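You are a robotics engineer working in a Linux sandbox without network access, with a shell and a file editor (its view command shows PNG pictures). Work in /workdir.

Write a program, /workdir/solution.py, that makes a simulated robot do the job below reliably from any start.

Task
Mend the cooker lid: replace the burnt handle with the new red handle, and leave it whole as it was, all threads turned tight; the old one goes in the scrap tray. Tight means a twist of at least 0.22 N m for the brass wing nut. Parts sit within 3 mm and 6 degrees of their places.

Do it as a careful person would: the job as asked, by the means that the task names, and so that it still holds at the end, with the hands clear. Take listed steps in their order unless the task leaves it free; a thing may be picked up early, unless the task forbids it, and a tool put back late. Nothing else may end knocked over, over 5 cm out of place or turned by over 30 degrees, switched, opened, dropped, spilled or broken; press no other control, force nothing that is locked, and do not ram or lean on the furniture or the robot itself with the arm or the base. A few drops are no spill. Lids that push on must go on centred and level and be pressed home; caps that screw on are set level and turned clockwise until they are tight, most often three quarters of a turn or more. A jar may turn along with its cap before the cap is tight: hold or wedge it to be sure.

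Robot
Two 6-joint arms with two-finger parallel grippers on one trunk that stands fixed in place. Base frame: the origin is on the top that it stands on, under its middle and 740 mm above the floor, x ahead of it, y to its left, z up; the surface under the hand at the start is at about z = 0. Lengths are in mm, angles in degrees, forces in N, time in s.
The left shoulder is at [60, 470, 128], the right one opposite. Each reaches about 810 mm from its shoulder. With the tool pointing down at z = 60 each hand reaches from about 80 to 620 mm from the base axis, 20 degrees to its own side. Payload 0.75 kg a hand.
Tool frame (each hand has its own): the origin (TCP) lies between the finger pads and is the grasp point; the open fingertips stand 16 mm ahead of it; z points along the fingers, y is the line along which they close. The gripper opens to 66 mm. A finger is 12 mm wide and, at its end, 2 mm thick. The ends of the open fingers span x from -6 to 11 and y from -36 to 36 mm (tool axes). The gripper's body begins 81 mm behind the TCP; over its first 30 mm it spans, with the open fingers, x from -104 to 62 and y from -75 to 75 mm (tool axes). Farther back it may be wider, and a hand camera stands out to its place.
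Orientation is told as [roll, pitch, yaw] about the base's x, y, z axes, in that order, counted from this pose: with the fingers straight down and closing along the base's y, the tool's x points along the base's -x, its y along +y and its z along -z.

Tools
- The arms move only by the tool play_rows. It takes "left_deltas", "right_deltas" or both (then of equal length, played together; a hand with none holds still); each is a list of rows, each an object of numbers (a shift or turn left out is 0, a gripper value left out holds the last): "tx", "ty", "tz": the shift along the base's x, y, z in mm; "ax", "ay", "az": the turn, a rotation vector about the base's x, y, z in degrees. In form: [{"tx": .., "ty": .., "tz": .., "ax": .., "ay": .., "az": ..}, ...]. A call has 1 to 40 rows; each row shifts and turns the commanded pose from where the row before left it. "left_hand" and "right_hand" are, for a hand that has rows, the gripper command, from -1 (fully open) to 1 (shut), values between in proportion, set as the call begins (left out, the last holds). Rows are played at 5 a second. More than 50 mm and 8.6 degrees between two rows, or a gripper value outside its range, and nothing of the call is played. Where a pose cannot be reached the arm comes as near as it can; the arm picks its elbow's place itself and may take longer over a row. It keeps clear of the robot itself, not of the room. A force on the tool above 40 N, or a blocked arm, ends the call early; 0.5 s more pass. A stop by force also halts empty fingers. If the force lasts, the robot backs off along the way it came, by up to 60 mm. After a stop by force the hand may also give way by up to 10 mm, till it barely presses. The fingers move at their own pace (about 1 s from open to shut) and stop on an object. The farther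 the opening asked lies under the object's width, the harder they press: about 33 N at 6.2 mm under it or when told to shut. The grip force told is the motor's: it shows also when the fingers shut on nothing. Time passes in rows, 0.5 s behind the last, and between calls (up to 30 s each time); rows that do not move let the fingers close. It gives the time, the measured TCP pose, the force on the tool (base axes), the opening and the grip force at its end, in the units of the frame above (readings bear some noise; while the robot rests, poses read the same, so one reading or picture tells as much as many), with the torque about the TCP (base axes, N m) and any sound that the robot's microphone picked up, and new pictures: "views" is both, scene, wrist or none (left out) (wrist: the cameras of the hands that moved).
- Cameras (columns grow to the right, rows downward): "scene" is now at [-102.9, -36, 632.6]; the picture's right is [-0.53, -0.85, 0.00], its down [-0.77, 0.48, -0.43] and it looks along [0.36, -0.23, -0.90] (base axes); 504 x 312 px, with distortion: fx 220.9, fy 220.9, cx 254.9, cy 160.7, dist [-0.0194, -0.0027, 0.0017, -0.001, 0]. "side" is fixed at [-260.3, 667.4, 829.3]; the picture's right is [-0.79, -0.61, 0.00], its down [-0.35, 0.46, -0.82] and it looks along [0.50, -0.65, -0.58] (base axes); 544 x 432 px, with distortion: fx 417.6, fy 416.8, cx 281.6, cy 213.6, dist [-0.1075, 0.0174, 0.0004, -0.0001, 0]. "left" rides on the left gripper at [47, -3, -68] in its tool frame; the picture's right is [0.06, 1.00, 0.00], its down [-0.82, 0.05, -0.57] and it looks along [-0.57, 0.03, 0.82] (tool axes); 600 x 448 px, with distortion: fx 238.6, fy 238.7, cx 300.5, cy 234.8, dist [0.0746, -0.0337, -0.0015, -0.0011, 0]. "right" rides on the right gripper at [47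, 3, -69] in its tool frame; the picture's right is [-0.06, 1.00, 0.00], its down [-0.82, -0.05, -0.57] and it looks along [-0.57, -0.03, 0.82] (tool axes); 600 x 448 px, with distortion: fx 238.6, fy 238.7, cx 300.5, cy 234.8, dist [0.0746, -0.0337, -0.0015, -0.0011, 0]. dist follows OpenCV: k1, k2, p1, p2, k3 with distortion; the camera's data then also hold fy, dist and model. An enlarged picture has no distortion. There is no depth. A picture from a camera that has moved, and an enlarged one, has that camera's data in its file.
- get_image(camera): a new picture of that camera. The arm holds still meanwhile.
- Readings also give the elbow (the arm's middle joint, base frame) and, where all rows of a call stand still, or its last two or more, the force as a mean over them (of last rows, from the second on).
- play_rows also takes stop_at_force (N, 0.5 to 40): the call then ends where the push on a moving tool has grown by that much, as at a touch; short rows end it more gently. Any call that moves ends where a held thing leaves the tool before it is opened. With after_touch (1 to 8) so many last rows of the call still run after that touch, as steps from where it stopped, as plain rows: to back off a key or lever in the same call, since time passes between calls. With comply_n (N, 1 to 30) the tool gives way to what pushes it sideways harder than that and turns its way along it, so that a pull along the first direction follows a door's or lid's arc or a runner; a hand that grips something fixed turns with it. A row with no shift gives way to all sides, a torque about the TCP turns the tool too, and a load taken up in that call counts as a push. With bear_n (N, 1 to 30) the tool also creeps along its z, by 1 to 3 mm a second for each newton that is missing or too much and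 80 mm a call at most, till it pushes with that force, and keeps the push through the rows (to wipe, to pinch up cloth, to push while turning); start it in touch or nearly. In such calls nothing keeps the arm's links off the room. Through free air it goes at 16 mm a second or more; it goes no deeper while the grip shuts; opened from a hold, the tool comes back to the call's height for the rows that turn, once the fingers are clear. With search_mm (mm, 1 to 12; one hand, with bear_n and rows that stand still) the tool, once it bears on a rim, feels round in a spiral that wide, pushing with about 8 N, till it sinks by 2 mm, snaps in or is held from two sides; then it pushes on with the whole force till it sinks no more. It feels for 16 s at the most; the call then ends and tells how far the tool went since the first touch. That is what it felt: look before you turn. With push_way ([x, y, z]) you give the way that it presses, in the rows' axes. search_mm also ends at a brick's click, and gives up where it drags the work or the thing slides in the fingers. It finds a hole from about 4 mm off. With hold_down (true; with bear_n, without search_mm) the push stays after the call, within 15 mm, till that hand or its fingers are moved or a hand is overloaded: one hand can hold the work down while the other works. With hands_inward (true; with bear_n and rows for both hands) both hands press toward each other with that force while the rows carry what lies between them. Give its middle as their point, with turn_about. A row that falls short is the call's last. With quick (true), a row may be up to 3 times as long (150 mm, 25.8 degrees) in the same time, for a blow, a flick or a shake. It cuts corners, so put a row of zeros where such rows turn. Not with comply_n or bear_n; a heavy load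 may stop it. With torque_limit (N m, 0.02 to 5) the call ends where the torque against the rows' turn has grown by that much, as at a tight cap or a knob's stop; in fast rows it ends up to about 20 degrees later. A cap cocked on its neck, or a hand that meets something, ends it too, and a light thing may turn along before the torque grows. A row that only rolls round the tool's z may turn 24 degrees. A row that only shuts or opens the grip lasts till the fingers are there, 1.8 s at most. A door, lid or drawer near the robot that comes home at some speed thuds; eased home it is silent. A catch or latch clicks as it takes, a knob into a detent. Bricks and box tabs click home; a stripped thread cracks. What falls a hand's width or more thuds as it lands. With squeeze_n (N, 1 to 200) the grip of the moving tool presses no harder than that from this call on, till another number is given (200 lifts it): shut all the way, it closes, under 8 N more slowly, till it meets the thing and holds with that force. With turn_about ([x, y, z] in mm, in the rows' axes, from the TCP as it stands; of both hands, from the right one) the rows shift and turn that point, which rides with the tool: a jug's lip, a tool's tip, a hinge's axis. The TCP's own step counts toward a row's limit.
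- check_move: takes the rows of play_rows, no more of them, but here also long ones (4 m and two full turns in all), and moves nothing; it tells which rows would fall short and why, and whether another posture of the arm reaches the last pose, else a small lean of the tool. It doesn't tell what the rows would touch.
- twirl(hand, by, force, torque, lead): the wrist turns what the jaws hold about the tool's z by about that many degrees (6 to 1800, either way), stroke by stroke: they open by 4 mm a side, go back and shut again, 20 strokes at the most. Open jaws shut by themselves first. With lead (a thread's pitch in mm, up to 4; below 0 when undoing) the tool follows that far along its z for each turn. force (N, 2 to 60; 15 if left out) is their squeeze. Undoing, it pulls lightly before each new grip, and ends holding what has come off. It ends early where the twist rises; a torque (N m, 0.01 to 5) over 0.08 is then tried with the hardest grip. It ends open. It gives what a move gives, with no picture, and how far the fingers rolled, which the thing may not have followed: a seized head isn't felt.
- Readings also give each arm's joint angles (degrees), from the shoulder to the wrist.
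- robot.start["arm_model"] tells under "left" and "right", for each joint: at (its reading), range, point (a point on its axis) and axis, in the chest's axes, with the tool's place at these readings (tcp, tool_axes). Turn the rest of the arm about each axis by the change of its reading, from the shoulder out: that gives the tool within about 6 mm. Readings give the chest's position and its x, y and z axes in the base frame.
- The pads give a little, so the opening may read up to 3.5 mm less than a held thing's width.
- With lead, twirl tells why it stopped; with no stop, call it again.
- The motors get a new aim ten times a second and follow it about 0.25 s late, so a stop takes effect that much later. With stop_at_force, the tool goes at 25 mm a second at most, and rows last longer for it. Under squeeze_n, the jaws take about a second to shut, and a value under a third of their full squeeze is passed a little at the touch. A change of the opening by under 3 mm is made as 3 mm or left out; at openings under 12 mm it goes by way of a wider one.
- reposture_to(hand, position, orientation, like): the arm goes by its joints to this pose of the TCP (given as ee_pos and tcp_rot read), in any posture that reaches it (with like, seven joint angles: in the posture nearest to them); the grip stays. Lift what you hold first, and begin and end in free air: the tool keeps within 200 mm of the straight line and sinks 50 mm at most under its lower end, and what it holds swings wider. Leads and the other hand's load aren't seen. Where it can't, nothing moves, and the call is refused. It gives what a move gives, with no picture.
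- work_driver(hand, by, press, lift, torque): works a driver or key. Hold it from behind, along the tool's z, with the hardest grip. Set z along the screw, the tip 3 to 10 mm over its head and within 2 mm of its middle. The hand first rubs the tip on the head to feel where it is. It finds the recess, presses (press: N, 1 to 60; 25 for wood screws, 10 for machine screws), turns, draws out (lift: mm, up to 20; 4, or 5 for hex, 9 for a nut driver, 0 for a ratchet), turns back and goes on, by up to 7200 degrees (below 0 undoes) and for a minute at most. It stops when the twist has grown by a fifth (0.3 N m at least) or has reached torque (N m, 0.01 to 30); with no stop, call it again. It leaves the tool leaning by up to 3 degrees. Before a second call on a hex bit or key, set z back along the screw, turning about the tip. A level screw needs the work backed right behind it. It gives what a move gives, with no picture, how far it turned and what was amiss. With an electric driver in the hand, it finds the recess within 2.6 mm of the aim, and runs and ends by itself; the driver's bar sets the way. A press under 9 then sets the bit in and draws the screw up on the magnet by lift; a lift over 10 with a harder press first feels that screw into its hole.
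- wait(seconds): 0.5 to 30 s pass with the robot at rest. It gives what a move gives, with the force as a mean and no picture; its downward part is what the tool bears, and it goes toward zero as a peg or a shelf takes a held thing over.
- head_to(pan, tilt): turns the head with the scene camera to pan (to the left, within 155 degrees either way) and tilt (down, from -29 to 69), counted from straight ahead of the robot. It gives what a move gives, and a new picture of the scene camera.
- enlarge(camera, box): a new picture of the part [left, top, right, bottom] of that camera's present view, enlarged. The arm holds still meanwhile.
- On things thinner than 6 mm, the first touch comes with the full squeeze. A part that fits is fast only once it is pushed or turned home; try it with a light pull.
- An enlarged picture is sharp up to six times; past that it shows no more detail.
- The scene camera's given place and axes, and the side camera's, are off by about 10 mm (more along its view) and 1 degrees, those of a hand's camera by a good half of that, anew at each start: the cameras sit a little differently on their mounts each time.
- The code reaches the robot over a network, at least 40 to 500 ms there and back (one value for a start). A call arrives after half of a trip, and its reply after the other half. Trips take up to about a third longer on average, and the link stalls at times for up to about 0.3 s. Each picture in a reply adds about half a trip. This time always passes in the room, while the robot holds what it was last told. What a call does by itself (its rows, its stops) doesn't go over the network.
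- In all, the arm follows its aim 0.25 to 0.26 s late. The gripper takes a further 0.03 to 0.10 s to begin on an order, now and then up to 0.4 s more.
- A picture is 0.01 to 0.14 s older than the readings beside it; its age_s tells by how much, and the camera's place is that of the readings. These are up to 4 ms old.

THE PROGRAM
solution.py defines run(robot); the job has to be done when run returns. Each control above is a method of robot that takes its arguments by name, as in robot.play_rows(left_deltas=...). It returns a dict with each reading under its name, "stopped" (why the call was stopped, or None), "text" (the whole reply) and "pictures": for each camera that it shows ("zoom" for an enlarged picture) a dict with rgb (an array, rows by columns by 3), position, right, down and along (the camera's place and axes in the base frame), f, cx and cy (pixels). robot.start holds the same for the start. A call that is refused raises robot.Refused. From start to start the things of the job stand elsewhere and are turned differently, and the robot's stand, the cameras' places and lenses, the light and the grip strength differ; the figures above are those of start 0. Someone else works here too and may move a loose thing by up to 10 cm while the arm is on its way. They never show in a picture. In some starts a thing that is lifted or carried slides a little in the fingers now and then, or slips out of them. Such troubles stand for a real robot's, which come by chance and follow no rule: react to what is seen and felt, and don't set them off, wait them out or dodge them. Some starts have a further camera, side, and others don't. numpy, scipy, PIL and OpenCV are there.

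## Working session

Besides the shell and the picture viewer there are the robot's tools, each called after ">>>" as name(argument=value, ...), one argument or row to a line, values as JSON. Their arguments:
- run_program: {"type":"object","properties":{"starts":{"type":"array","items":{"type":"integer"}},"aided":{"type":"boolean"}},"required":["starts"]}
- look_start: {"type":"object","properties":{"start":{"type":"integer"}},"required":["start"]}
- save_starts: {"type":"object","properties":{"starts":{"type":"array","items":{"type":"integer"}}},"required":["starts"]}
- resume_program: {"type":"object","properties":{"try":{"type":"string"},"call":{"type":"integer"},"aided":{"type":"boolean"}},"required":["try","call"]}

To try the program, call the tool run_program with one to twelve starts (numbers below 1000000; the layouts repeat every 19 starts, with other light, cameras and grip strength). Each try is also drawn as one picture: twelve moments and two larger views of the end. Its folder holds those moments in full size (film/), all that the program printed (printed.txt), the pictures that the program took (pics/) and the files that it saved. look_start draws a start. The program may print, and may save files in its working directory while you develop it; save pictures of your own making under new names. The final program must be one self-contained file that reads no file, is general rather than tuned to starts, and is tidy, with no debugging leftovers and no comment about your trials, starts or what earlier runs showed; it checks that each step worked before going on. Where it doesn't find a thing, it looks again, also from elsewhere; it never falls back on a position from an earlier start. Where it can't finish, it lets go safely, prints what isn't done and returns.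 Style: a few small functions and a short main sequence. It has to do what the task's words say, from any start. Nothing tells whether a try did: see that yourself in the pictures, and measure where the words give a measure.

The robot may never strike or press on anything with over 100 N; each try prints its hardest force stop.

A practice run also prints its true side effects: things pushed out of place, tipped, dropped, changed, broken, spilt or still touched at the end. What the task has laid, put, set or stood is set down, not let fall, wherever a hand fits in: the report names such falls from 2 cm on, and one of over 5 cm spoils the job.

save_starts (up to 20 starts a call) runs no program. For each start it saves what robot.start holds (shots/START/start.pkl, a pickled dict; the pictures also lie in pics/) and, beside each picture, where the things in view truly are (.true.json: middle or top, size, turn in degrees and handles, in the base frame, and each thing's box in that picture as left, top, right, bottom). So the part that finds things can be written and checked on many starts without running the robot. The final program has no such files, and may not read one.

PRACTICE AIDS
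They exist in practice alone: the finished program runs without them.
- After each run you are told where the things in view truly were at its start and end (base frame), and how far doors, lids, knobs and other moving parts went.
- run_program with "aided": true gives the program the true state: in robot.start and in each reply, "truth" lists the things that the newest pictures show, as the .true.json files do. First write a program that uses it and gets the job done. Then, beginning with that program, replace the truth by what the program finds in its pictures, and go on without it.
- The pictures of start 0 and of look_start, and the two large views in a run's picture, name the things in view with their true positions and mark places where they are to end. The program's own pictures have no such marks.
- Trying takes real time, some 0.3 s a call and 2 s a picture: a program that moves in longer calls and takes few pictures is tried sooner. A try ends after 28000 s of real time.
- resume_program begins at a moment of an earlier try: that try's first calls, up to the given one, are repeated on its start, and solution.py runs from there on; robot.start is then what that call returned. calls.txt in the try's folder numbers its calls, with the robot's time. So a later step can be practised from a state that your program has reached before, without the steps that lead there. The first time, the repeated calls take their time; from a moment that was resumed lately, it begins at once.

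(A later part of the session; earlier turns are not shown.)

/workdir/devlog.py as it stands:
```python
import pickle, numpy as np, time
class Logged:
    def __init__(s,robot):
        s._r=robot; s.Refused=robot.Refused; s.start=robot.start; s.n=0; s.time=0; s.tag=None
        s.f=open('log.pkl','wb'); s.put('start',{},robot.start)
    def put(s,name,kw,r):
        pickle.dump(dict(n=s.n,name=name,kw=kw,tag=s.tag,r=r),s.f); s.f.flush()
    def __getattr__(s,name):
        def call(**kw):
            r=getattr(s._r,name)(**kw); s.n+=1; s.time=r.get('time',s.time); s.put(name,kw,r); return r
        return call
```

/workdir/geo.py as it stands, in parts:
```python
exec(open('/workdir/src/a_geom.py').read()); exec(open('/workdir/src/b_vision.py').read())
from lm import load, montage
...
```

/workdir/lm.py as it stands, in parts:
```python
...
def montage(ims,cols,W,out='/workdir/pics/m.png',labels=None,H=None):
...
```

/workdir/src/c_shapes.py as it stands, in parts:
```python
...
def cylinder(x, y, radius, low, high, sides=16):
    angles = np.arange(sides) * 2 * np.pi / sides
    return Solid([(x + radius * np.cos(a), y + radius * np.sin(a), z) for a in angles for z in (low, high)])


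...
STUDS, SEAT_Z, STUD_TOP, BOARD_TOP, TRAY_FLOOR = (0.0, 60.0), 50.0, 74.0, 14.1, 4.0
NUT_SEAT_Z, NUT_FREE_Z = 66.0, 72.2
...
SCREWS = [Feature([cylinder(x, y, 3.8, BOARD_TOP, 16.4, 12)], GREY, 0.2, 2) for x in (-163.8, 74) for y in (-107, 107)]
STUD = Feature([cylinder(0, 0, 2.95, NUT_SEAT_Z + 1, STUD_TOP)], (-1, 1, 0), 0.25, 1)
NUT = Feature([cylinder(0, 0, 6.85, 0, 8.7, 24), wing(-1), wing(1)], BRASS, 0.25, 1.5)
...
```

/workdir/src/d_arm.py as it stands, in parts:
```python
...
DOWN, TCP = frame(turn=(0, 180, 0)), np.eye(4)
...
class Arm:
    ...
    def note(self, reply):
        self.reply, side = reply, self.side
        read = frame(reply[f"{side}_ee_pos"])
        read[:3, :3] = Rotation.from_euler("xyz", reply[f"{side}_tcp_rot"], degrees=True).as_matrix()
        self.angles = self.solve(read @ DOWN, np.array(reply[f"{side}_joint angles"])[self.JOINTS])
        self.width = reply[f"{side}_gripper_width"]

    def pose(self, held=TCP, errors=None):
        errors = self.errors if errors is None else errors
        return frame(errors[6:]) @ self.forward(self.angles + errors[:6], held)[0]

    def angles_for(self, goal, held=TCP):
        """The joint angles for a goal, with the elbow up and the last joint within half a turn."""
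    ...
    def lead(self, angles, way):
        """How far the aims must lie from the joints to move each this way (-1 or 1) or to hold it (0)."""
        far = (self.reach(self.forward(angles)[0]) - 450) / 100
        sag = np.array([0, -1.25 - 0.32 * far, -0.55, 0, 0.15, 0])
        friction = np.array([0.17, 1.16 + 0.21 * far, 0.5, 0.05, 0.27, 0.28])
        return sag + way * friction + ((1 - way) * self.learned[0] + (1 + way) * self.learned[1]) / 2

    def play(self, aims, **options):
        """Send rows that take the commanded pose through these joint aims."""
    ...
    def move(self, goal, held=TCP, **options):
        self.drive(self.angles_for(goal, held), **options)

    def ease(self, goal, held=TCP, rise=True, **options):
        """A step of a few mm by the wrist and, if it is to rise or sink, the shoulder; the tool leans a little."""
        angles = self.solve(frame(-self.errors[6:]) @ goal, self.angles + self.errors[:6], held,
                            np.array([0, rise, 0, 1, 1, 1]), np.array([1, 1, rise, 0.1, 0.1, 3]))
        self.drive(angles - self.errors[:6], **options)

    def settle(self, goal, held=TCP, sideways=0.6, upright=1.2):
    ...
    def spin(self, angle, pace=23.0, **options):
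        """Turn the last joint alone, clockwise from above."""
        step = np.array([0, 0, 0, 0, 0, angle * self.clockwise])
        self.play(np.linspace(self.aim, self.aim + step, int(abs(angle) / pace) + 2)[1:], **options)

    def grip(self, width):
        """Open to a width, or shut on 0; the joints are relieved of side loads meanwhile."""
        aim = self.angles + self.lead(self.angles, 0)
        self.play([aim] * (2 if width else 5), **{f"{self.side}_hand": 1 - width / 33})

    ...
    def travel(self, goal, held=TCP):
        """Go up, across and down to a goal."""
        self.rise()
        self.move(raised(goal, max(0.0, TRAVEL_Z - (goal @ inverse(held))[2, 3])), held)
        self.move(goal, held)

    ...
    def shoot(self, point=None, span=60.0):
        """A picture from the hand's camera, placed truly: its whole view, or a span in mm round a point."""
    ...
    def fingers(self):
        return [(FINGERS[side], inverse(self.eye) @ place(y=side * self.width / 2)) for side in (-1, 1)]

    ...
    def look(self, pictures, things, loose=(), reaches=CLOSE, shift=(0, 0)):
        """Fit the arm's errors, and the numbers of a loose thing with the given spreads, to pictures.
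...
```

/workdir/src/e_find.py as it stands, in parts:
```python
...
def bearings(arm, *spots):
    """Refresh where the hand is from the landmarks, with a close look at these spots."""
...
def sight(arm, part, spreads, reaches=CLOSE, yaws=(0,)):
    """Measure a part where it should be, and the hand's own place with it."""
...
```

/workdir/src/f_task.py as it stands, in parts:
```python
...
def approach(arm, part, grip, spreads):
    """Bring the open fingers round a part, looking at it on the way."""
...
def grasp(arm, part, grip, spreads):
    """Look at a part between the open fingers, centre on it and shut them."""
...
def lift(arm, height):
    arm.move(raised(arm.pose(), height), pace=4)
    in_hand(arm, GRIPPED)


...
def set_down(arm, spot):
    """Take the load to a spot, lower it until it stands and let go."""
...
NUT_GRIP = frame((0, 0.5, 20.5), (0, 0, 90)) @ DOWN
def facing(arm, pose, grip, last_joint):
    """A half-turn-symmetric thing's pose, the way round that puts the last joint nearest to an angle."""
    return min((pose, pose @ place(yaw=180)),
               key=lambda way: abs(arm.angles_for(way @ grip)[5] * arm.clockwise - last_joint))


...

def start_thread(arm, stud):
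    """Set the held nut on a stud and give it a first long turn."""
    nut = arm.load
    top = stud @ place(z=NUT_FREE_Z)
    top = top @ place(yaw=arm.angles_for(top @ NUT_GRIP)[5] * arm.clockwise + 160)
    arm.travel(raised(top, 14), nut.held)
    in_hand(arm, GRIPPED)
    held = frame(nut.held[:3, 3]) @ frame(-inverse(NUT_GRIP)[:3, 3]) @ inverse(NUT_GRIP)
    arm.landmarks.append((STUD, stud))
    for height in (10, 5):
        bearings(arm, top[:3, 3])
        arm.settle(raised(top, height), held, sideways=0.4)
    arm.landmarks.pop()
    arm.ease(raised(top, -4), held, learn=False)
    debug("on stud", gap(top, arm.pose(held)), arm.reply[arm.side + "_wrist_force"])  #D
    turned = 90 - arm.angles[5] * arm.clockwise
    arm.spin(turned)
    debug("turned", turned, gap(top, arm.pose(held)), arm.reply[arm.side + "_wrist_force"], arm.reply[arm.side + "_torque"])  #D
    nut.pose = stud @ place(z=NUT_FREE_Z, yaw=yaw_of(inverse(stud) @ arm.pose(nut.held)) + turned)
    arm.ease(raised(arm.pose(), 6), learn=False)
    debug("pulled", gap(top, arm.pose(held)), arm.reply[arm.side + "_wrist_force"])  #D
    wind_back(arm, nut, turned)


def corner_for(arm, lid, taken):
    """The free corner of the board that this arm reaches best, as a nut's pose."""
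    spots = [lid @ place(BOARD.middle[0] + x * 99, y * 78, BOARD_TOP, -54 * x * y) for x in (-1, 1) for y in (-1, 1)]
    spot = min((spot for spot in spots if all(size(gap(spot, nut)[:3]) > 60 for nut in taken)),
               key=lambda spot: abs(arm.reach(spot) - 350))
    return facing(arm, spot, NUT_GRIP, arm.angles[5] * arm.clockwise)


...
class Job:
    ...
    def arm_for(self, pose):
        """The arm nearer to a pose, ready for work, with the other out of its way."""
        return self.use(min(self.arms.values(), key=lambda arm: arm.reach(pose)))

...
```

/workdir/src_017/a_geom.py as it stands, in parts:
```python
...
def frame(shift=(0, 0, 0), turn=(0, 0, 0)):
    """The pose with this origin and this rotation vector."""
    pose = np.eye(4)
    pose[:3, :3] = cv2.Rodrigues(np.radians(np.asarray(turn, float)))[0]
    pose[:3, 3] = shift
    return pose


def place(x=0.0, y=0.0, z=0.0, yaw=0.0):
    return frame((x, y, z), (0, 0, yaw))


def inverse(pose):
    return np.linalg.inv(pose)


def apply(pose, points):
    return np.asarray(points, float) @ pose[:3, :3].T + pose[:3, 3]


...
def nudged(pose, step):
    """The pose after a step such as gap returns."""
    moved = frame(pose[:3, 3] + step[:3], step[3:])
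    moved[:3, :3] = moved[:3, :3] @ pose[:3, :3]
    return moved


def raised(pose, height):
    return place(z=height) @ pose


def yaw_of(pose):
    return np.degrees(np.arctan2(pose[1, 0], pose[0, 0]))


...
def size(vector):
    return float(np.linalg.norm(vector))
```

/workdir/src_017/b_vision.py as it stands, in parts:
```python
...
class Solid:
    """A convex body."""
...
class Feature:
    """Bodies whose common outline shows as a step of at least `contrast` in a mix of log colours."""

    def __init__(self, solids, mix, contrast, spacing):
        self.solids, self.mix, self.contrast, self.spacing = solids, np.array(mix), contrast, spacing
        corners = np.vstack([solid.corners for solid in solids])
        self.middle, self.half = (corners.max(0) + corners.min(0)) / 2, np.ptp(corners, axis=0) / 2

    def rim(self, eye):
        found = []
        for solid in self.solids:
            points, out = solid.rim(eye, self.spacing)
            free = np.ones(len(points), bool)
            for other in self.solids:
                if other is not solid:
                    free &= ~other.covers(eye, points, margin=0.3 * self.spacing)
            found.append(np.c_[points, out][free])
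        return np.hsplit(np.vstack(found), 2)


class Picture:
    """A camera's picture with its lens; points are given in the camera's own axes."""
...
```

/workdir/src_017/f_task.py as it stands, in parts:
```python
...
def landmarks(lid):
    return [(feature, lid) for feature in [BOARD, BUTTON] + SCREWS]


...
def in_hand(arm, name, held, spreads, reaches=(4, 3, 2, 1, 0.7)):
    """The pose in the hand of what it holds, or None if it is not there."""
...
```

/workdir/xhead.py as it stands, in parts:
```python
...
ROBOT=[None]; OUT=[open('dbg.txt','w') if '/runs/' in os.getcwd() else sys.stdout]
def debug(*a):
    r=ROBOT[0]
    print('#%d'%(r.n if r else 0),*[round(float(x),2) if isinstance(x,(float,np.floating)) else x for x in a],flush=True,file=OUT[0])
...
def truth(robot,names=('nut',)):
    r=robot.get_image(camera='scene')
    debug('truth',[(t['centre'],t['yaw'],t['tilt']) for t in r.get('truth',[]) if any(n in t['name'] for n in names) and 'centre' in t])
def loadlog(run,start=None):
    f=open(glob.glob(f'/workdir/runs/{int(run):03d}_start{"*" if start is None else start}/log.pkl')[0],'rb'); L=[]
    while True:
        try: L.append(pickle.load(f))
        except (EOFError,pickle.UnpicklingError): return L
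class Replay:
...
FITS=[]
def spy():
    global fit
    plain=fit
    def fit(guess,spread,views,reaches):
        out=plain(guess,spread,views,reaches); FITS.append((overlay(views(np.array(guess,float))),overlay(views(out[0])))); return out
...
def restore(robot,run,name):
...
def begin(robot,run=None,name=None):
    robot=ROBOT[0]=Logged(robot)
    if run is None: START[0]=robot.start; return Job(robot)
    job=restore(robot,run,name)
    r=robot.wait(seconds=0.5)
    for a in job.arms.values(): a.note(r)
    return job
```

View /workdir/pics/m.png

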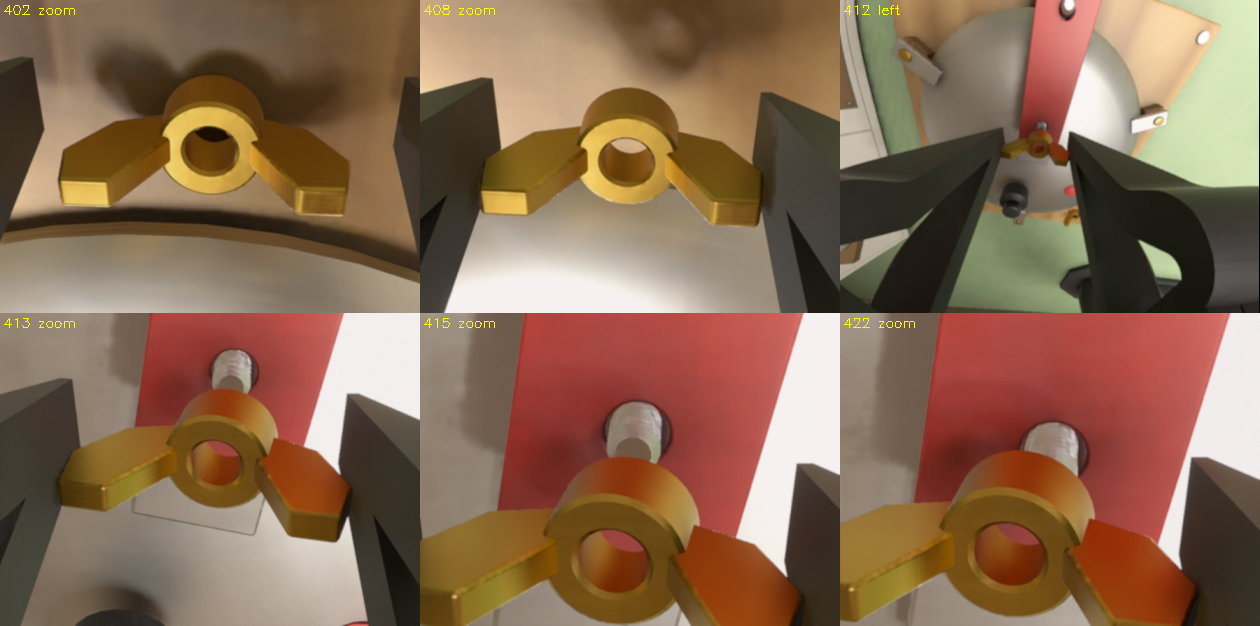

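```bash
cd /workdir; python3 - <<'E'
p='src/d_arm.py'; s=open(p).read()
s=s.replace('''    def grip(self, width):''','''    def stir(self, radius):
        """Lead the fingertips round a small spiral and back by the wrist, while the other joints keep their push."""
        middle, turns = self.aim.copy(), np.linspace(0, 6 * np.pi, 25)
        middle[3:5] = (self.angles + self.lead(self.angles, 0))[3:5]
        swing = (radius / 3.7 + np.array([0.05, 0.27])) * np.sin(turns / 6)[:, None] ** 2
        self.play(middle + np.pad(swing * np.c_[np.cos(turns), np.sin(turns)], ((0, 0), (3, 1))))

    def grip(self, width):''')
open(p,'w').write(s)
p='src/f_task.py'; s=open(p).read()
a=s.index('def start_thread('); b=s.index('def corner_for(')
s=s[:a]+'''def start_thread(arm, stud, test=TCP, stir=2):
    """Set the held nut on a stud and give it a first long turn; returns whether the thread holds it."""
    nut = arm.load
    top = stud @ place(z=NUT_FREE_Z) @ test
    top = top @ place(yaw=arm.angles_for(top @ NUT_GRIP)[5] * arm.clockwise + 160)
    arm.travel(raised(top, 14), nut.held)
    in_hand(arm, GRIPPED)
    slid = gap(inverse(NUT_GRIP), nut.held)
    debug("slid", slid)  #D
    held = nudged(inverse(NUT_GRIP), slid * [1, 1, 1, 0, 0, 0])
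    arm.landmarks.append((STUD, stud))
    for height in (9, 4.5):
        bearings(arm, top[:3, 3])
        arm.settle(raised(top, height), held, sideways=0.4)
    arm.landmarks.pop()
    arm.ease(raised(top, 2.8), held)
    arm.settle(raised(top, 2.8), held, sideways=0.3, upright=2)
    arm.ease(raised(top, -1.5), held, learn=False)
    debug("on stud", gap(top, arm.pose(held)), arm.reply[arm.side + "_wrist_force"])  #D
    if stir: arm.stir(stir)
    debug("stirred", gap(top, arm.pose(held)), arm.reply[arm.side + "_wrist_force"])  #D
    turned = 90 - arm.angles[5] * arm.clockwise
    nut.pose = stud @ place(z=NUT_FREE_Z, yaw=yaw_of(inverse(stud) @ arm.pose(nut.held)))
    arm.spin(turned)
    debug("turned", turned, gap(top, arm.pose(held)), arm.reply[arm.side + "_wrist_force"], arm.reply[arm.side + "_torque"])  #D
    before = arm.pose()
    arm.ease(raised(before, 6), learn=False)
    debug("pulled", gap(before, arm.pose()), arm.reply[arm.side + "_wrist_force"])  #D
    return turned if gap(before, arm.pose())[2] < 3 else 0


'''+s[b:]
open(p,'w').write(s)
E
cat > solution.py <<'E'
exec(open('/workdir/xhead.py').read())
def run(robot):
    job=begin(robot,'019_start17','H'); robot=job.robot
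    nut=job.nuts[0]; stud=job.lid.pose
    arm=job.arm_for(stud); corner=place(*nut.pose[:2,3],BOARD_TOP,yaw_of(nut.pose))
    def pick():
        nut.pose=facing(arm,place(*nut.pose[:2,3],BOARD_TOP,yaw_of(nut.pose)),NUT_GRIP,0)
        approach(arm,nut,NUT_GRIP,LYING); grasp(arm,nut,NUT_GRIP,LYING); lift(arm,20)
    pick()
    for test,stir in [(TCP,2),(TCP,2),(place(1,0),2),(place(0,1.5),2),(place(-2,0),2),(place(0,-2.5),2),(place(1,0),0),(place(0,1.5),0),(frame(turn=(4,0,0)),2),(frame(turn=(0,7,0)),2),(frame(turn=(10,0,0)),2)]:
        debug('=== test',gap(TCP,test),stir)
        t=start_thread(arm,stud,test,stir); debug('RESULT',t,[l for l in arm.reply['text'].split('\n') if 'sound' in l or 'heard' in l]); truth(robot)
        if t:
            arm.grip(0); arm.spin(-255)
        lift(arm,20)
        slid=gap(inverse(NUT_GRIP),nut.held)
        if size(slid[3:5])>4 or size(slid[:2])>3:
            debug('regrip',slid); set_down(arm,facing(arm,corner,NUT_GRIP,0)); pick()
    print(arm.reply['text'])
E
grep -c . runs/019_start17/calls.txt; sed -n '1,3p;388,392p' runs/019_start17/calls.txt
```

```text
438
1 0.9 s reposture_to
2 2.8 s reposture_to
3 3.9 s reposture_to
388 693.1 s enlarge
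389 695.0 s play_rows
390 695.3 s get_image
391 696.5 s play_rows
392 699.0 s reposture_to
```

>>> resume_program(
  try="019_start17",
  call=390,
  aided=true,
)

```text
start 17: the program crashed; ended at 759 s after 43 calls; force stops 0; side effects: none; picture: runs/020_start17/film.png
truly, at the start (base frame, mm): red handle middle [229.0, -234.0, 8.0], turned 54.0 degrees; brass wing nut middle [300.0, 75.0, 76.0], turned -90.0 degrees; brass wing nut middle [300.0, 15.0, 76.0], turned -90.0 degrees; burnt handle middle [300.0, -2.0, 58.0], turned -90.0 degrees; scrap top [449.0, -236.0, 4.0], turned -103.0 degrees; scrap tray middle [449.0, -236.0, 15.0], turned -103.0 degrees; leaflet middle [556.0, 139.0, 133.0], turned -94.0 degrees
truly, at the end (base frame, mm): red handle middle [300.0, -1.0, 58.0], turned -90.0 degrees; brass wing nut middle [335.0, 117.0, 52.0], turned -102.0 degrees; brass wing nut middle [221.0, 220.0, 24.0], turned 36.0 degrees; burnt handle middle [450.0, -236.0, 12.0], turned -103.0 degrees; scrap top [449.0, -236.0, 4.0], turned -103.0 degrees; leaflet middle [556.0, 139.0, 133.0], turned -94.0 degrees; scrap tray middle [449.0, -236.0, 15.0], turned -103.0 degrees
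Traceback (most recent call last):
  File "solution.py", line 15, in run
    lift(arm,20)
    ~~~~^^^^^^^^
  File "/workdir/src/f_task.py", line 28, in lift
    in_hand(arm, GRIPPED)
    ~~~~~~~^^^^^^^^^^^^^^
  File "/workdir/src/e_find.py", line 142, in in_hand
    raise Trouble(f"the {part.name} is not in the hand as it should be")
<run_path>.Trouble: the wing nut is not in the hand as it should be
```

```bash
cd /workdir; grep -vE "settled|sight|bearings|in hand" runs/020_start17/dbg.txt | cut -c1-150 | sed 's/, \[0, 0\]//g'
```

```text
#407 gripped wing nut 14.1 width 34.3 [ 0.4   0.07  1.15 -0.67  0.78 -0.07]
#410 === test [0. 0. 0. 0. 0. 0.] 2
#415 slid [-2.25  0.03  2.41 -0.23  1.77  0.06]
#426 on stud [ 0.1  -0.36  1.53  0.21  0.2   0.02] [-0.2, 2.3, 7.9]
#427 stopped stopped in row 13 (left hand): the held thing left the tool; the commanded pose is now the measured one
#427 stirred [-0.86  1.22 -4.05  1.19  0.39 -0.18] [-0.5, 1.6, 0.5]
#428 turned 250.15 [ -2.31  -1.9   -5.37   1.02  -0.26 109.73] [1.9, -2.4, 0.1] [0.1, 0.04, 0.01]
#429 pulled [ 0.29 -0.19  6.21 -0.89 -0.07 -0.2 ] [3.0, -3.5, 0.4]
#429 RESULT 0 []
#430 truth [([335.0, 117.0, 52.0], -102.0, 177), ([221.0, 220.0, 24.0], 36.0, 0)]
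```

```bash
cd /workdir; sed -n '/=== test/,$p' runs/020_start17/dbg.txt | cut -c1-170 | sed 's/, \[0, 0\]//g' | head -12; cat > t7.py <<'E'
exec(open('/workdir/xhead.py').read())
L=loadlog(20,17); L=[L[0]]*390+L; r=ROBOT[0]=Replay(L)
job=restore(r,'019_start17','H'); q=r.wait()
for a in job.arms.values(): a.note(q); a.view=Picture(r.start['pictures'][a.side])
nut=job.nuts[0]; stud=job.lid.pose; arm=job.arm_for(stud)
debug=lambda *a:None
nut.pose=facing(arm,place(*nut.pose[:2,3],BOARD_TOP,yaw_of(nut.pose)),NUT_GRIP,0)
approach(arm,nut,NUT_GRIP,LYING); grasp(arm,nut,NUT_GRIP,LYING); lift(arm,20)
spy(); start_thread(arm,stud)
montage([FITS[0][1][1],FITS[1][1][1],FITS[2][1][1],FITS[2][1][0]],2,600)
E
python3 t7.py
```

```text
#410 === test [0. 0. 0. 0. 0. 0.] 2
#415 in hand wing nut 34.3 [-0.13 -0.03 -0.15 -0.17  0.66 -0.07] [[67, 73], [61, 73]]
#415 slid [-2.25  0.03  2.41 -0.23  1.77  0.06]
#417 bearings: hand moved [-0.26  2.14  1.75 -0.13 -0.25  0.11] [[40, 45], [9, 9], [14, 14], [33, 46]]
#419 settled 2 [ 0.08  0.27  0.36 -0.97 -0.62 -0.28]
#421 bearings: hand moved [ 0.08  0.41 -0.19 -0.03  0.03  0.03] [[34, 42], [11, 11], [14, 14], [16, 18]]
#424 settled 3 [ 0.26 -0.22  0.58 -0.13 -0.08 -0.12]
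#425 settled 0 [-0.04 -0.05 -0.02 -0.23 -0.1  -0.02]
#426 on stud [ 0.1  -0.36  1.53  0.21  0.2   0.02] [-0.2, 2.3, 7.9]
#427 stopped stopped in row 13 (left hand): the held thing left the tool; the commanded pose is now the measured one
#427 stirred [-0.86  1.22 -4.05  1.19  0.39 -0.18] [-0.5, 1.6, 0.5]
#428 turned 250.15 [ -2.31  -1.9   -5.37   1.02  -0.26 109.73] [1.9, -2.4, 0.1] [0.1, 0.04, 0.01]
```

View /workdir/pics/m.png

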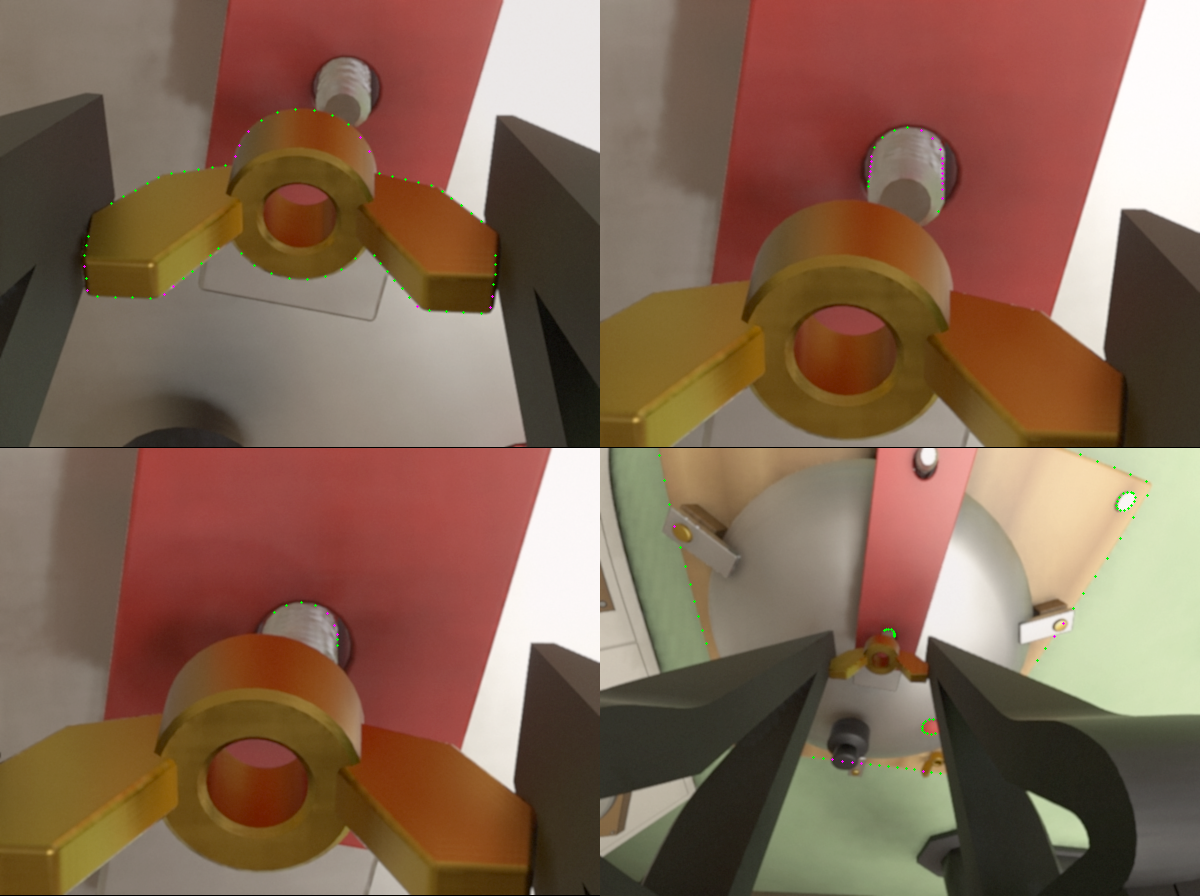

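```bash
cd /workdir; python3 - <<'E'
p='src/b_vision.py'; s=open(p).read()
s=s.replace('''    """Bodies whose common outline shows as a step of at least `contrast` in a mix of log colours."""

    def __init__(self, solids, mix, contrast, spacing):
        self.solids, self.mix, self.contrast, self.spacing = solids, np.array(mix), contrast, spacing
''','''    """Bodies whose common outline, above a floor, shows as a step of at least `contrast` in a mix of log colours."""

    def __init__(self, solids, mix, contrast, spacing, floor=-np.inf):
        self.solids, self.mix, self.contrast, self.spacing, self.floor = solids, np.array(mix), contrast, spacing, floor
''')
s=s.replace("free = np.ones(len(points), bool)\n            for other","free = points[:, 2] > self.floor\n            for other")
open(p,'w').write(s)
p='src/c_shapes.py'; s=open(p).read()
s=s.replace("STUD = Feature([cylinder(0, 0, 2.95, NUT_SEAT_Z + 1, STUD_TOP)], (-1, 1, 0), 0.25, 1)",
"STUD = Feature([Solid(np.vstack([cylinder(0, 0, 3, 66, 73).corners, cylinder(0, 0, 2, 66, STUD_TOP).corners]))],\n               (-1, 1, 0), 0.25, 0.7, floor=69)")
open(p,'w').write(s)
p='src/f_task.py'; s=open(p).read()
s=s.replace("arm.travel(raised(top, 14), nut.held)","arm.travel(raised(top, 24), nut.held)")
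s=s.replace('''    for height in (9, 4.5):
        bearings(arm, top[:3, 3])
        arm.settle(raised(top, height), held, sideways=0.4)
    arm.landmarks.pop()
''','''    bearings(arm, top[:3, 3])
    arm.landmarks.pop()
    arm.move(raised(top, 8), held, pace=10)
    arm.settle(raised(top, 5), held, sideways=0.5)
''')
open(p,'w').write(s)
E
cat > solution.py <<'E'
exec(open('/workdir/xhead.py').read())
def run(robot):
    job=begin(robot,'019_start17','H'); robot=job.robot
    nut=job.nuts[0]; stud=job.lid.pose
    arm=job.arm_for(stud); corner=place(*nut.pose[:2,3],BOARD_TOP,yaw_of(nut.pose))
    def pick():
        nut.pose=facing(arm,place(*nut.pose[:2,3],BOARD_TOP,yaw_of(nut.pose)),NUT_GRIP,0)
        approach(arm,nut,NUT_GRIP,LYING); grasp(arm,nut,NUT_GRIP,LYING); lift(arm,20)
    pick()
    for test,stir in [(TCP,0),(TCP,0),(place(0.7,0),0),(place(0,0.7),0),(place(-1.2,0),0),(place(0,-1.2),0),(frame(turn=(4,0,0)),0),(frame(turn=(0,7,0)),0),(place(1.7,0),0),(place(0,1.7),0),(frame(turn=(10,0,0)),0)]:
        debug('=== test',gap(TCP,test),stir)
        t=start_thread(arm,stud,test,stir); debug('RESULT',t,[l for l in arm.reply['text'].split('\n') if 'sound' in l or 'heard' in l]); truth(robot)
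        if t:
            arm.grip(0); arm.spin(-255)
        lift(arm,20)
        slid=gap(inverse(NUT_GRIP),nut.held)
        if size(slid[3:5])>4 or size(slid[:2])>3:
            debug('regrip',slid); set_down(arm,facing(arm,corner,NUT_GRIP,0)); pick()
    print(arm.reply['text'])
E
```

```text
(no output)
```

>>> resume_program(
  try="019_start17",
  call=390,
  aided=true,
)

```text
start 17: the program crashed; ended at 1126 s after 322 calls; force stops 0; side effects: none; picture: runs/021_start17/film.png
truly, at the start (base frame, mm): red handle middle [229.0, -234.0, 8.0], turned 54.0 degrees; brass wing nut middle [300.0, 75.0, 76.0], turned -90.0 degrees; brass wing nut middle [300.0, 15.0, 76.0], turned -90.0 degrees; burnt handle middle [300.0, -2.0, 58.0], turned -90.0 degrees; scrap top [449.0, -236.0, 4.0], turned -103.0 degrees; scrap tray middle [449.0, -236.0, 15.0], turned -103.0 degrees; leaflet middle [556.0, 139.0, 133.0], turned -94.0 degrees
truly, at the end (base frame, mm): red handle middle [300.0, -1.0, 58.0], turned -90.0 degrees; brass wing nut middle [300.0, 75.0, 82.0], turned -1.0 degrees; brass wing nut middle [221.0, 220.0, 24.0], turned 36.0 degrees; burnt handle middle [450.0, -236.0, 12.0], turned -103.0 degrees; scrap top [449.0, -236.0, 4.0], turned -103.0 degrees; leaflet middle [556.0, 139.0, 133.0], turned -94.0 degrees; scrap tray middle [449.0, -236.0, 15.0], turned -103.0 degrees
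Traceback (most recent call last):
  File "solution.py", line 15, in run
    lift(arm,20)
    ~~~~^^^^^^^^
  File "/workdir/src/f_task.py", line 28, in lift
    in_hand(arm, GRIPPED)
    ~~~~~~~^^^^^^^^^^^^^^
  File "/workdir/src/e_find.py", line 142, in in_hand
    raise Trouble(f"the {part.name} is not in the hand as it should be")
<run_path>.Trouble: the wing nut is not in the hand as it should be
```

```bash
cd /workdir; grep -vE "settled|sight|stirred|in hand" runs/021_start17/dbg.txt | cut -c1-150 | sed 's/, \[0, 0\]//g; s/, (\[221.*//'
```

```text
#407 gripped wing nut 14.1 width 34.3 [ 0.09  1.32  0.21 -0.62  1.4   0.02]
#410 === test [0. 0. 0. 0. 0. 0.] 0
#415 slid [-2.76  0.22  1.12 -1.06  2.05 -0.23]
#417 bearings: hand moved [-0.14  1.98  1.42 -0.09 -0.25  0.09] [[37, 42], [9, 9], [14, 14], [53, 56]]
#421 on stud [ 0.06 -0.6   1.6   0.3   0.31  0.07] [-0.9, 0.9, 5.7]
#422 turned 250.09 [ -2.19  -6.85   1.41   0.25   0.29 109.97] [-1.8, 2.4, 4.2] [-0.07, -0.03, 0.07]
#423 pulled [-0.61  0.92  6.39 -0.26 -0.15 -0.1 ] [1.1, -2.3, -0.1]
#423 RESULT 0 []
#424 truth [([299.0, 70.0, 91.0], 120.0, 1)
#427 === test [0. 0. 0. 0. 0. 0.] 0
#432 slid [-2.68  0.24  0.95 -1.22  2.   -0.34]
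#434 bearings: hand moved [-0.09  0.34  0.2  -0.04 -0.02 -0.01] [[36, 41], [9, 9], [14, 14], [52, 56]]
#442 on stud [ 0.63 -0.2   1.87  0.46 -0.17  0.38] [-0.4, 1.1, 6.4]
#443 turned 250.79 [ -0.87  -5.41   2.06   0.12  -0.16 110.09] [-1.0, -1.7, 9.7] [0.12, 0.16, 0.06]
#444 pulled [ 0.19  0.01  5.89 -0.6  -0.36 -0.31] [1.5, -2.7, -0.8]
#444 RESULT 0 []
#445 truth [([301.0, 70.0, 90.0], 120.0, 2)
#448 === test [0.7 0.  0.  0.  0.  0. ] 0
#453 slid [-2.7   0.26  0.95 -1.3   1.99 -0.34]
#455 bearings: hand moved [ 0.28 -0.11 -0.22 -0.    0.01  0.03] [[37, 42], [7, 7], [14, 14], [60, 60]]
#463 on stud [ 0.35 -1.81  1.55 -0.13  0.22 -0.02] [-0.3, -0.2, 5.2]
#464 turned 250.01 [ -4.89  -8.84  -2.58   0.33   1.16 110.18] [-2.4, -3.2, 2.2] [-0.04, 0.03, 0.0]
#465 pulled [-0.01 -0.39  5.4  -0.6  -0.36 -0.09] [2.1, -1.7, -0.9]
#465 RESULT 0 []
#466 truth [([297.0, 66.0, 86.0], 120.0, 2)
#469 === test [0.  0.7 0.  0.  0.  0. ] 0
#474 slid [-2.8   0.48  0.8  -1.69  1.55 -0.34]
#476 bearings: hand moved [-0.06 -0.12 -0.07 -0.   -0.01 -0.06] [[38, 44], [9, 9], [14, 14], [44, 46]]
#489 on stud [ 0.14  0.02  1.36  0.96  0.32 -0.1 ] [-2.4, 3.6, 6.8]
#490 turned 250.21 [ -4.74  -8.5    1.16   0.87   0.4  109.9 ] [-5.0, 1.0, 6.1] [-0.11, -0.02, 0.09]
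#491 pulled [ 0.5   0.41  5.   -0.43 -0.26 -0.1 ] [2.3, -3.8, -0.6]
#491 RESULT 0 []
#492 truth [([298.0, 68.0, 89.0], 120.0, 5)
#495 regrip [-1.83  0.56  0.5  -2.05  5.77 -0.49]
#501 bearings: hand moved [0. 0. 0. 0. 0. 0.] [[19, 49], [8, 8], [14, 14], [1, 14]]
#506 set down wing nut [381.66 205.64  14.35] 145.56 0.58
#520 gripped wing nut 14.1 width 34.3 [-0.82  0.87  1.32  0.3   0.58  0.37]
#523 === test [-1.2  0.   0.   0.   0.   0. ] 0
#528 slid [-3.51  0.2   2.11 -1.01  0.6  -0.07]
#530 bearings: hand moved [ 0.93  1.05  1.14 -0.04 -0.19  0.05] [[42, 46], [9, 9], [14, 14], [47, 60]]
#541 on stud [ 0.32 -0.66  1.76  0.33  0.1   0.1 ] [-1.9, 0.8, 5.2]
#542 turned 250.39 [ -4.78 -10.37   0.22   0.24   0.91 109.7 ] [-3.0, -2.2, 1.5] [-0.02, 0.02, 0.01]
#543 pulled [ 0.19 -0.08  4.69 -0.52 -0.31 -0.2 ] [0.7, -2.5, -0.2]
#543 RESULT 0 []
#544 truth [([297.0, 66.0, 88.0], 120.0, 5)
#547 regrip [-4.49  0.45  1.94 -1.69 -3.77 -0.14]
#553 bearings: hand moved [-0.64 -0.84 -0.69 -0.01  0.08 -0.07] [[24, 46], [8, 8], [14, 14], [4, 14]]
#558 set down wing nut [380.97 206.65  13.6 ] 145.35 0.39
#572 gripped wing nut 14.1 width 34.3 [ 0.64 -0.3   0.97  0.18  0.4   0.03]
#575 === test [ 0.  -1.2  0.   0.   0.   0. ] 0
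#580 slid [-2.58  1.08  0.28 -4.15  0.87  0.23]
#582 bearings: hand moved [ 0.96  0.67  0.83 -0.06 -0.18  0.09] [[40, 45], [9, 9], [14, 14], [52, 56]]
#601 on stud [-0.92 -1.27  1.34  0.87  0.3  -0.13] [-4.6, 8.3, 5.5]
#602 turned 250.2 [ -3.35  -1.73  -1.41   2.01  -0.5  109.86] [-8.5, 11.6, 9.4] [0.33, 0.23, 0.03]
#603 pulled [ 0.17  0.14  8.07 -0.78 -0.46 -0.2 ] [2.1, -5.0, -0.1]
#603 RESULT 0 []
#604 truth [([300.0, 75.0, 92.0], 121.0, 7)
#607 regrip [ 0.25  2.16 -1.88 -7.27  4.16 -1.95]
#613 bearings: hand moved [-0.58 -0.34 -0.68  0.03  0.09 -0.05] [[19, 47], [9, 10], [14, 14], [2, 14]]
#618 set down wing nut [380.86 206.09  13.43] 145.59 0.43
#633 gripped wing nut 14.1 width 34.3 [ 0.74 -0.82  1.32 -0.14  0.36 -0.08]
#636 === test [0. 0. 0. 4. 0. 0.] 0
#641 slid [-2.61  0.23  2.28 -0.54  0.98 -0.28]
#643 bearings: hand moved [ 1.21  0.61  0.74  0.07 -0.23  0.07] [[36, 41], [1, 1], [14, 14], [56, 56]]
#659 on stud [-0.37  1.04  1.58  1.16  0.03  0.1 ] [-3.1, 3.8, 5.0]
#660 turned 250.46 [ -5.27  -7.77   0.87  -7.06   0.16 109.61] [-4.2, 1.5, 4.0] [-0.08, 0.06, 0.06]
#661 pulled [-0.12  0.01  3.3  -0.1   0.18 -0.2 ] [0.4, -1.2, -1.2]
#661 RESULT 0 []
#662 truth [([297.0, 67.0, 90.0], 117.0, 8)
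#665 regrip [-1.5   0.32  1.93 -0.8   5.63 -0.2 ]
#671 bearings: hand moved [-0.6  -0.42 -0.61  0.08  0.07 -0.13] [[22, 50], [8, 8], [14, 14], [2, 14]]
#676 set down wing nut [381.95 206.09  13.75] 145.03 0.62
#691 gripped wing nut 14.1 width 34.3 [ 0.12 -0.25  0.8  -0.7   1.03  0.02]
#694 === test [0. 0. 0. 0. 7. 0.] 0
#700 slid [-1.71  0.14  1.75 -0.76  1.78 -0.19]
#702 bearings: hand moved [ 0.63  0.76  0.78 -0.12 -0.08  0.11] [[31, 39], [9, 9], [56, 56]]
#706 on stud [-2.32 -1.12  1.62  0.41  0.53 -0.25] [-5.0, 7.5, 5.2]
#707 stopped stopped in row 4 (left hand): the held thing left the tool; the commanded pose is now the measured one
#707 turned 249.91 [-13.25  -8.25  -0.36  -0.33   3.46 -17.08] [1.0, -0.4, -0.5] [0.02, -0.03, -0.05]
#708 pulled [-1.61  0.75  3.87  0.07 -0.21 -0.03] [2.1, -3.4, -0.6]
#708 RESULT 0 []
#709 truth [([300.0, 75.0, 82.0], -1.0, 0)
```

```bash
cd /workdir; cat > solution.py <<'E'
exec(open('/workdir/xhead.py').read())
def measure(arm,nut,held,tag):
    pics=[arm.shoot(),arm.shoot(apply(arm.pose(held),nut.focus),55)]
    views=lambda s:[(p,NUT,inverse(arm.eye)@nudged(held,s),arm.fingers()) for p in pics]
    s,_,h=fit(np.zeros(6),np.diag((3,3,3,4,8,4))**2,views,NEAR)
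    n,_,h2=arm.look(pics,lambda _:[])
    debug(tag,'in tool',gap(inverse(NUT_GRIP),nudged(held,s)),h.tolist(),'read',arm.pose()[:3,3],'seen',arm.pose(errors=n)[:3,3],'nut',(arm.pose(errors=n)@nudged(held,s))[:3,3])
def run(robot):
    job=begin(robot,'019_start17','H'); robot=job.robot
    nut=job.nuts[0]; stud=job.lid.pose
    arm=job.arm_for(stud)
    nut.pose=facing(arm,place(*nut.pose[:2,3],BOARD_TOP,yaw_of(nut.pose)),NUT_GRIP,0)
    approach(arm,nut,NUT_GRIP,LYING)
    for k in range(2):
        sight(arm,nut,LYING); arm.settle(nut.pose@NUT_GRIP,sideways=0.8,upright=1.8); debug('nut',nut.pose[:3,3])
        held=inverse(arm.pose())@nut.pose; debug('expected',gap(inverse(NUT_GRIP),held))
        measure(arm,nut,held,'open'); arm.grip(OPENING); measure(arm,nut,held,'relieved'); arm.grip(0); measure(arm,nut,held,'shut'); 
        if k==0: arm.grip(OPENING); measure(arm,nut,held,'open again')
    arm.load,nut.held=nut,held; lift(arm,20); measure(arm,nut,held,'lifted')
    for j6 in (-160,20):
        top=stud@place(z=NUT_FREE_Z); top=top@place(yaw=arm.angles_for(top@NUT_GRIP)[5]*arm.clockwise-j6)
        arm.travel(raised(top,24),nut.held); in_hand(arm,GRIPPED)
        slid=gap(inverse(NUT_GRIP),nut.held); debug('slid',slid,'tool x',arm.pose()[:3,0])
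        held=nudged(inverse(NUT_GRIP),slid*[1,1,1,0,0,0])
        arm.landmarks.append((STUD,stud)); bearings(arm,top[:3,3]); arm.landmarks.pop()
        arm.move(raised(top,8),held,pace=10)
        for dx,dy in sorted(product((0,-0.8,0.8,-1.6,1.6),repeat=2),key=size)[:21]:
            g=place(dx,dy)@top
            arm.settle(raised(g,4.5),held,sideways=0.4)
            arm.ease(raised(g,2.8),held); arm.settle(raised(g,2.8),held,sideways=0.25,upright=2)
            arm.ease(raised(g,-0.3),held,learn=False)
            debug('probe',gap(top,arm.pose(held))[:3],arm.reply[arm.side+'_wrist_force'])
            if dx==dy==0: arm.shoot(top[:3,3],40)
        arm.move(raised(top,24),held); in_hand(arm,GRIPPED)
E
```

```text
(no output)
```

>>> resume_program(
  try="019_start17",
  call=390,
  aided=true,
)

```text
start 17: the program crashed; ended at 1129 s after 416 calls; force stops 0; side effects: none; picture: runs/022_start17/film.png
truly, at the start (base frame, mm): red handle middle [229.0, -234.0, 8.0], turned 54.0 degrees; brass wing nut middle [300.0, 75.0, 76.0], turned -90.0 degrees; brass wing nut middle [300.0, 15.0, 76.0], turned -90.0 degrees; burnt handle middle [300.0, -2.0, 58.0], turned -90.0 degrees; scrap top [449.0, -236.0, 4.0], turned -103.0 degrees; scrap tray middle [449.0, -236.0, 15.0], turned -103.0 degrees; leaflet middle [556.0, 139.0, 133.0], turned -94.0 degrees
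truly, at the end (base frame, mm): red handle middle [300.0, -1.0, 58.0], turned -90.0 degrees; brass wing nut middle [300.0, 75.0, 82.0], turned -79.0 degrees; brass wing nut middle [221.0, 220.0, 24.0], turned 36.0 degrees; burnt handle middle [450.0, -236.0, 12.0], turned -103.0 degrees; scrap top [449.0, -236.0, 4.0], turned -103.0 degrees; leaflet middle [556.0, 139.0, 133.0], turned -94.0 degrees; scrap tray middle [449.0, -236.0, 15.0], turned -103.0 degrees
Traceback (most recent call last):
  File "solution.py", line 34, in run
    arm.move(raised(top,24),held); in_hand(arm,GRIPPED)
                                   ~~~~~~~^^^^^^^^^^^^^
  File "/workdir/src/e_find.py", line 142, in in_hand
    raise Trouble(f"the {part.name} is not in the hand as it should be")
<run_path>.Trouble: the wing nut is not in the hand as it should be
```

```bash
cd /workdir; grep -vE "settled" runs/022_start17/dbg.txt | cut -c1-190 | sed 's/, \[0, 0\]//g; s/, (\[221.*//'
```

```text
#398 sight wing nut hand moved [-0.59 -3.3   0.13] thing [-0.82 -0.88 -0.    0.   -0.   -0.02] [[133, 156], [23, 50], [17, 18], [14, 14], [4, 14]]
#402 sight wing nut hand moved [ 0.23 -0.57 -0.19] thing [ 0.18 -0.07 -0.    0.    0.   -0.08] [[139, 158], [14, 47], [13, 18], [14, 14], [0, 14]]
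#405 nut [380.65 203.1   14.1 ]
#405 expected [ 0.68 -0.21  0.67 -0.08  1.41 -0.4 ]
#407 open in tool [-1.69  0.26  1.12  0.03  1.9  -0.32] [[75, 79], [66, 79]] read [381.61 204.59  35.59] seen [381.29 204.71  35.12] nut [380.41 203.13  13.53]
#410 relieved in tool [-4.64  0.09  1.3   0.19  1.88 -0.39] [[76, 79], [64, 79]] read [383.27 206.82  35.6 ] seen [383.25 207.06  35.24] nut [380.54 203.14  13.56]
#413 shut in tool [-5.12  0.1   1.67 -0.4   1.84 -0.49] [[69, 73], [62, 73]] read [384.66 209.36  35.52] seen [384.24 209.62  35.14] nut [381.18 205.28  13.13]
#416 open again in tool [-7.15  0.46  1.66 -0.37  1.89 -0.22] [[75, 79], [67, 79]] read [385.36 211.43  35.71] seen [385.18 211.64  35.37] nut [381.24 205.51  13.4 ]
#418 sight wing nut hand moved [-0.03  0.38  0.27] thing [ 0.73  2.58 -0.    0.   -0.   -0.08] [[144, 158], [4, 44], [13, 18], [14, 14], [0, 14]]
#419 nut [381.38 205.68  14.1 ]
#419 expected [ 0.66 -0.41  0.33 -0.11  0.16  0.28]
#421 open in tool [-1.52  0.66 -0.28 -0.1   0.01  0.29] [[73, 79], [69, 79]] read [381.69 206.97  34.26] seen [381.67 206.84  34.32] nut [381.59 205.58  14.1 ]
#424 relieved in tool [-2.23  1.62 -0.42 -0.41  0.08  0.39] [[74, 79], [64, 79]] read [381.28 207.74  34.53] seen [381.17 207.74  33.78] nut [381.38 205.44  13.69]
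#427 shut in tool [-2.89  0.06  0.62 -0.29  0.54  0.01] [[67, 75], [67, 75]] read [381.6  209.26  34.68] seen [381.33 208.99  33.92] nut [379.82 207.11  12.8 ]
#430 in hand wing nut 34.3 [-3.57  0.43  0.25 -0.03 -0.14 -0.  ] [[69, 75], [68, 75]]
#432 lifted in tool [-2.96  0.01  0.59 -0.    0.04  0.34] [[70, 75], [68, 75]] read [382.98 210.53  56.37] seen [382.93 210.71  55.5 ] nut [381.29 208.82  34.42]
#437 in hand wing nut 34.3 [-0.04 -0.06 -0.2  -0.14  0.43 -0.24] [[72, 75], [66, 75]]
#437 slid [-2.84  0.04  0.4  -0.28  0.46  0.03] tool x [ 0.19 -0.98 -0.  ]
#439 bearings: hand moved [-0.21  1.63  1.35 -0.11 -0.24  0.05] [[41, 45], [12, 12], [14, 14], [53, 56]]
#450 probe [ 0.44 -0.95  2.57] [-0.5, 0.2, 1.3]
#465 probe [ 1.   -1.81  1.58] [-0.9, 2.3, 4.9]
#483 probe [-1.9  -0.21  1.65] [-5.1, 2.6, 10.6]
#498 probe [-1.5  -0.56  2.23] [-2.3, 3.5, 11.4]
#515 probe [ 1.26 -0.36  4.21] [-0.7, 3.6, 10.3]
#533 probe [-1.62 -1.84  4.34] [-3.7, -0.1, 11.6]
#535 stopped stopped in row 1 (left hand): the held thing left the tool; the commanded pose is now the measured one
#551 probe [-2.71  4.69  3.56] [-8.0, 15.6, 19.9]
#569 probe [-1.9   2.31  3.46] [-12.2, 18.3, 15.1]
#587 probe [-1.73  2.15  3.44] [-7.0, 11.3, 14.5]
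#605 probe [-1.85  1.64  3.22] [-11.3, 20.4, 14.7]
#623 probe [-2.05  1.73  3.33] [-6.0, 7.2, 18.5]
#641 probe [-2.23  1.28  3.23] [-7.1, 13.9, 14.8]
#659 probe [-1.67  1.27  3.54] [-9.9, 13.0, 14.2]
#677 probe [-1.73  0.65  3.32] [-6.1, 9.9, 19.1]
#695 probe [-1.95  0.7   3.33] [-8.9, 12.2, 14.5]
#713 probe [-1.87  0.47  3.37] [-8.0, 11.1, 20.9]
#731 probe [-1.88  0.3   3.34] [-9.3, 11.5, 14.9]
#749 probe [-2.03  0.06  3.13] [-5.9, 9.8, 18.6]
#767 probe [-1.85  0.1   3.21] [-2.3, 3.2, 13.7]
#785 probe [-1.65 -0.07  3.34] [-8.9, 11.3, 17.7]
#803 probe [-1.53 -0.32  3.42] [-6.7, 8.2, 17.0]
#804 stopped stopped in row 2 (left hand): the held thing left the tool; the commanded pose is now the measured one
#806 in hand wing nut 0.0 [0. 0. 0. 0. 0. 0.] [[0, 0]]
```

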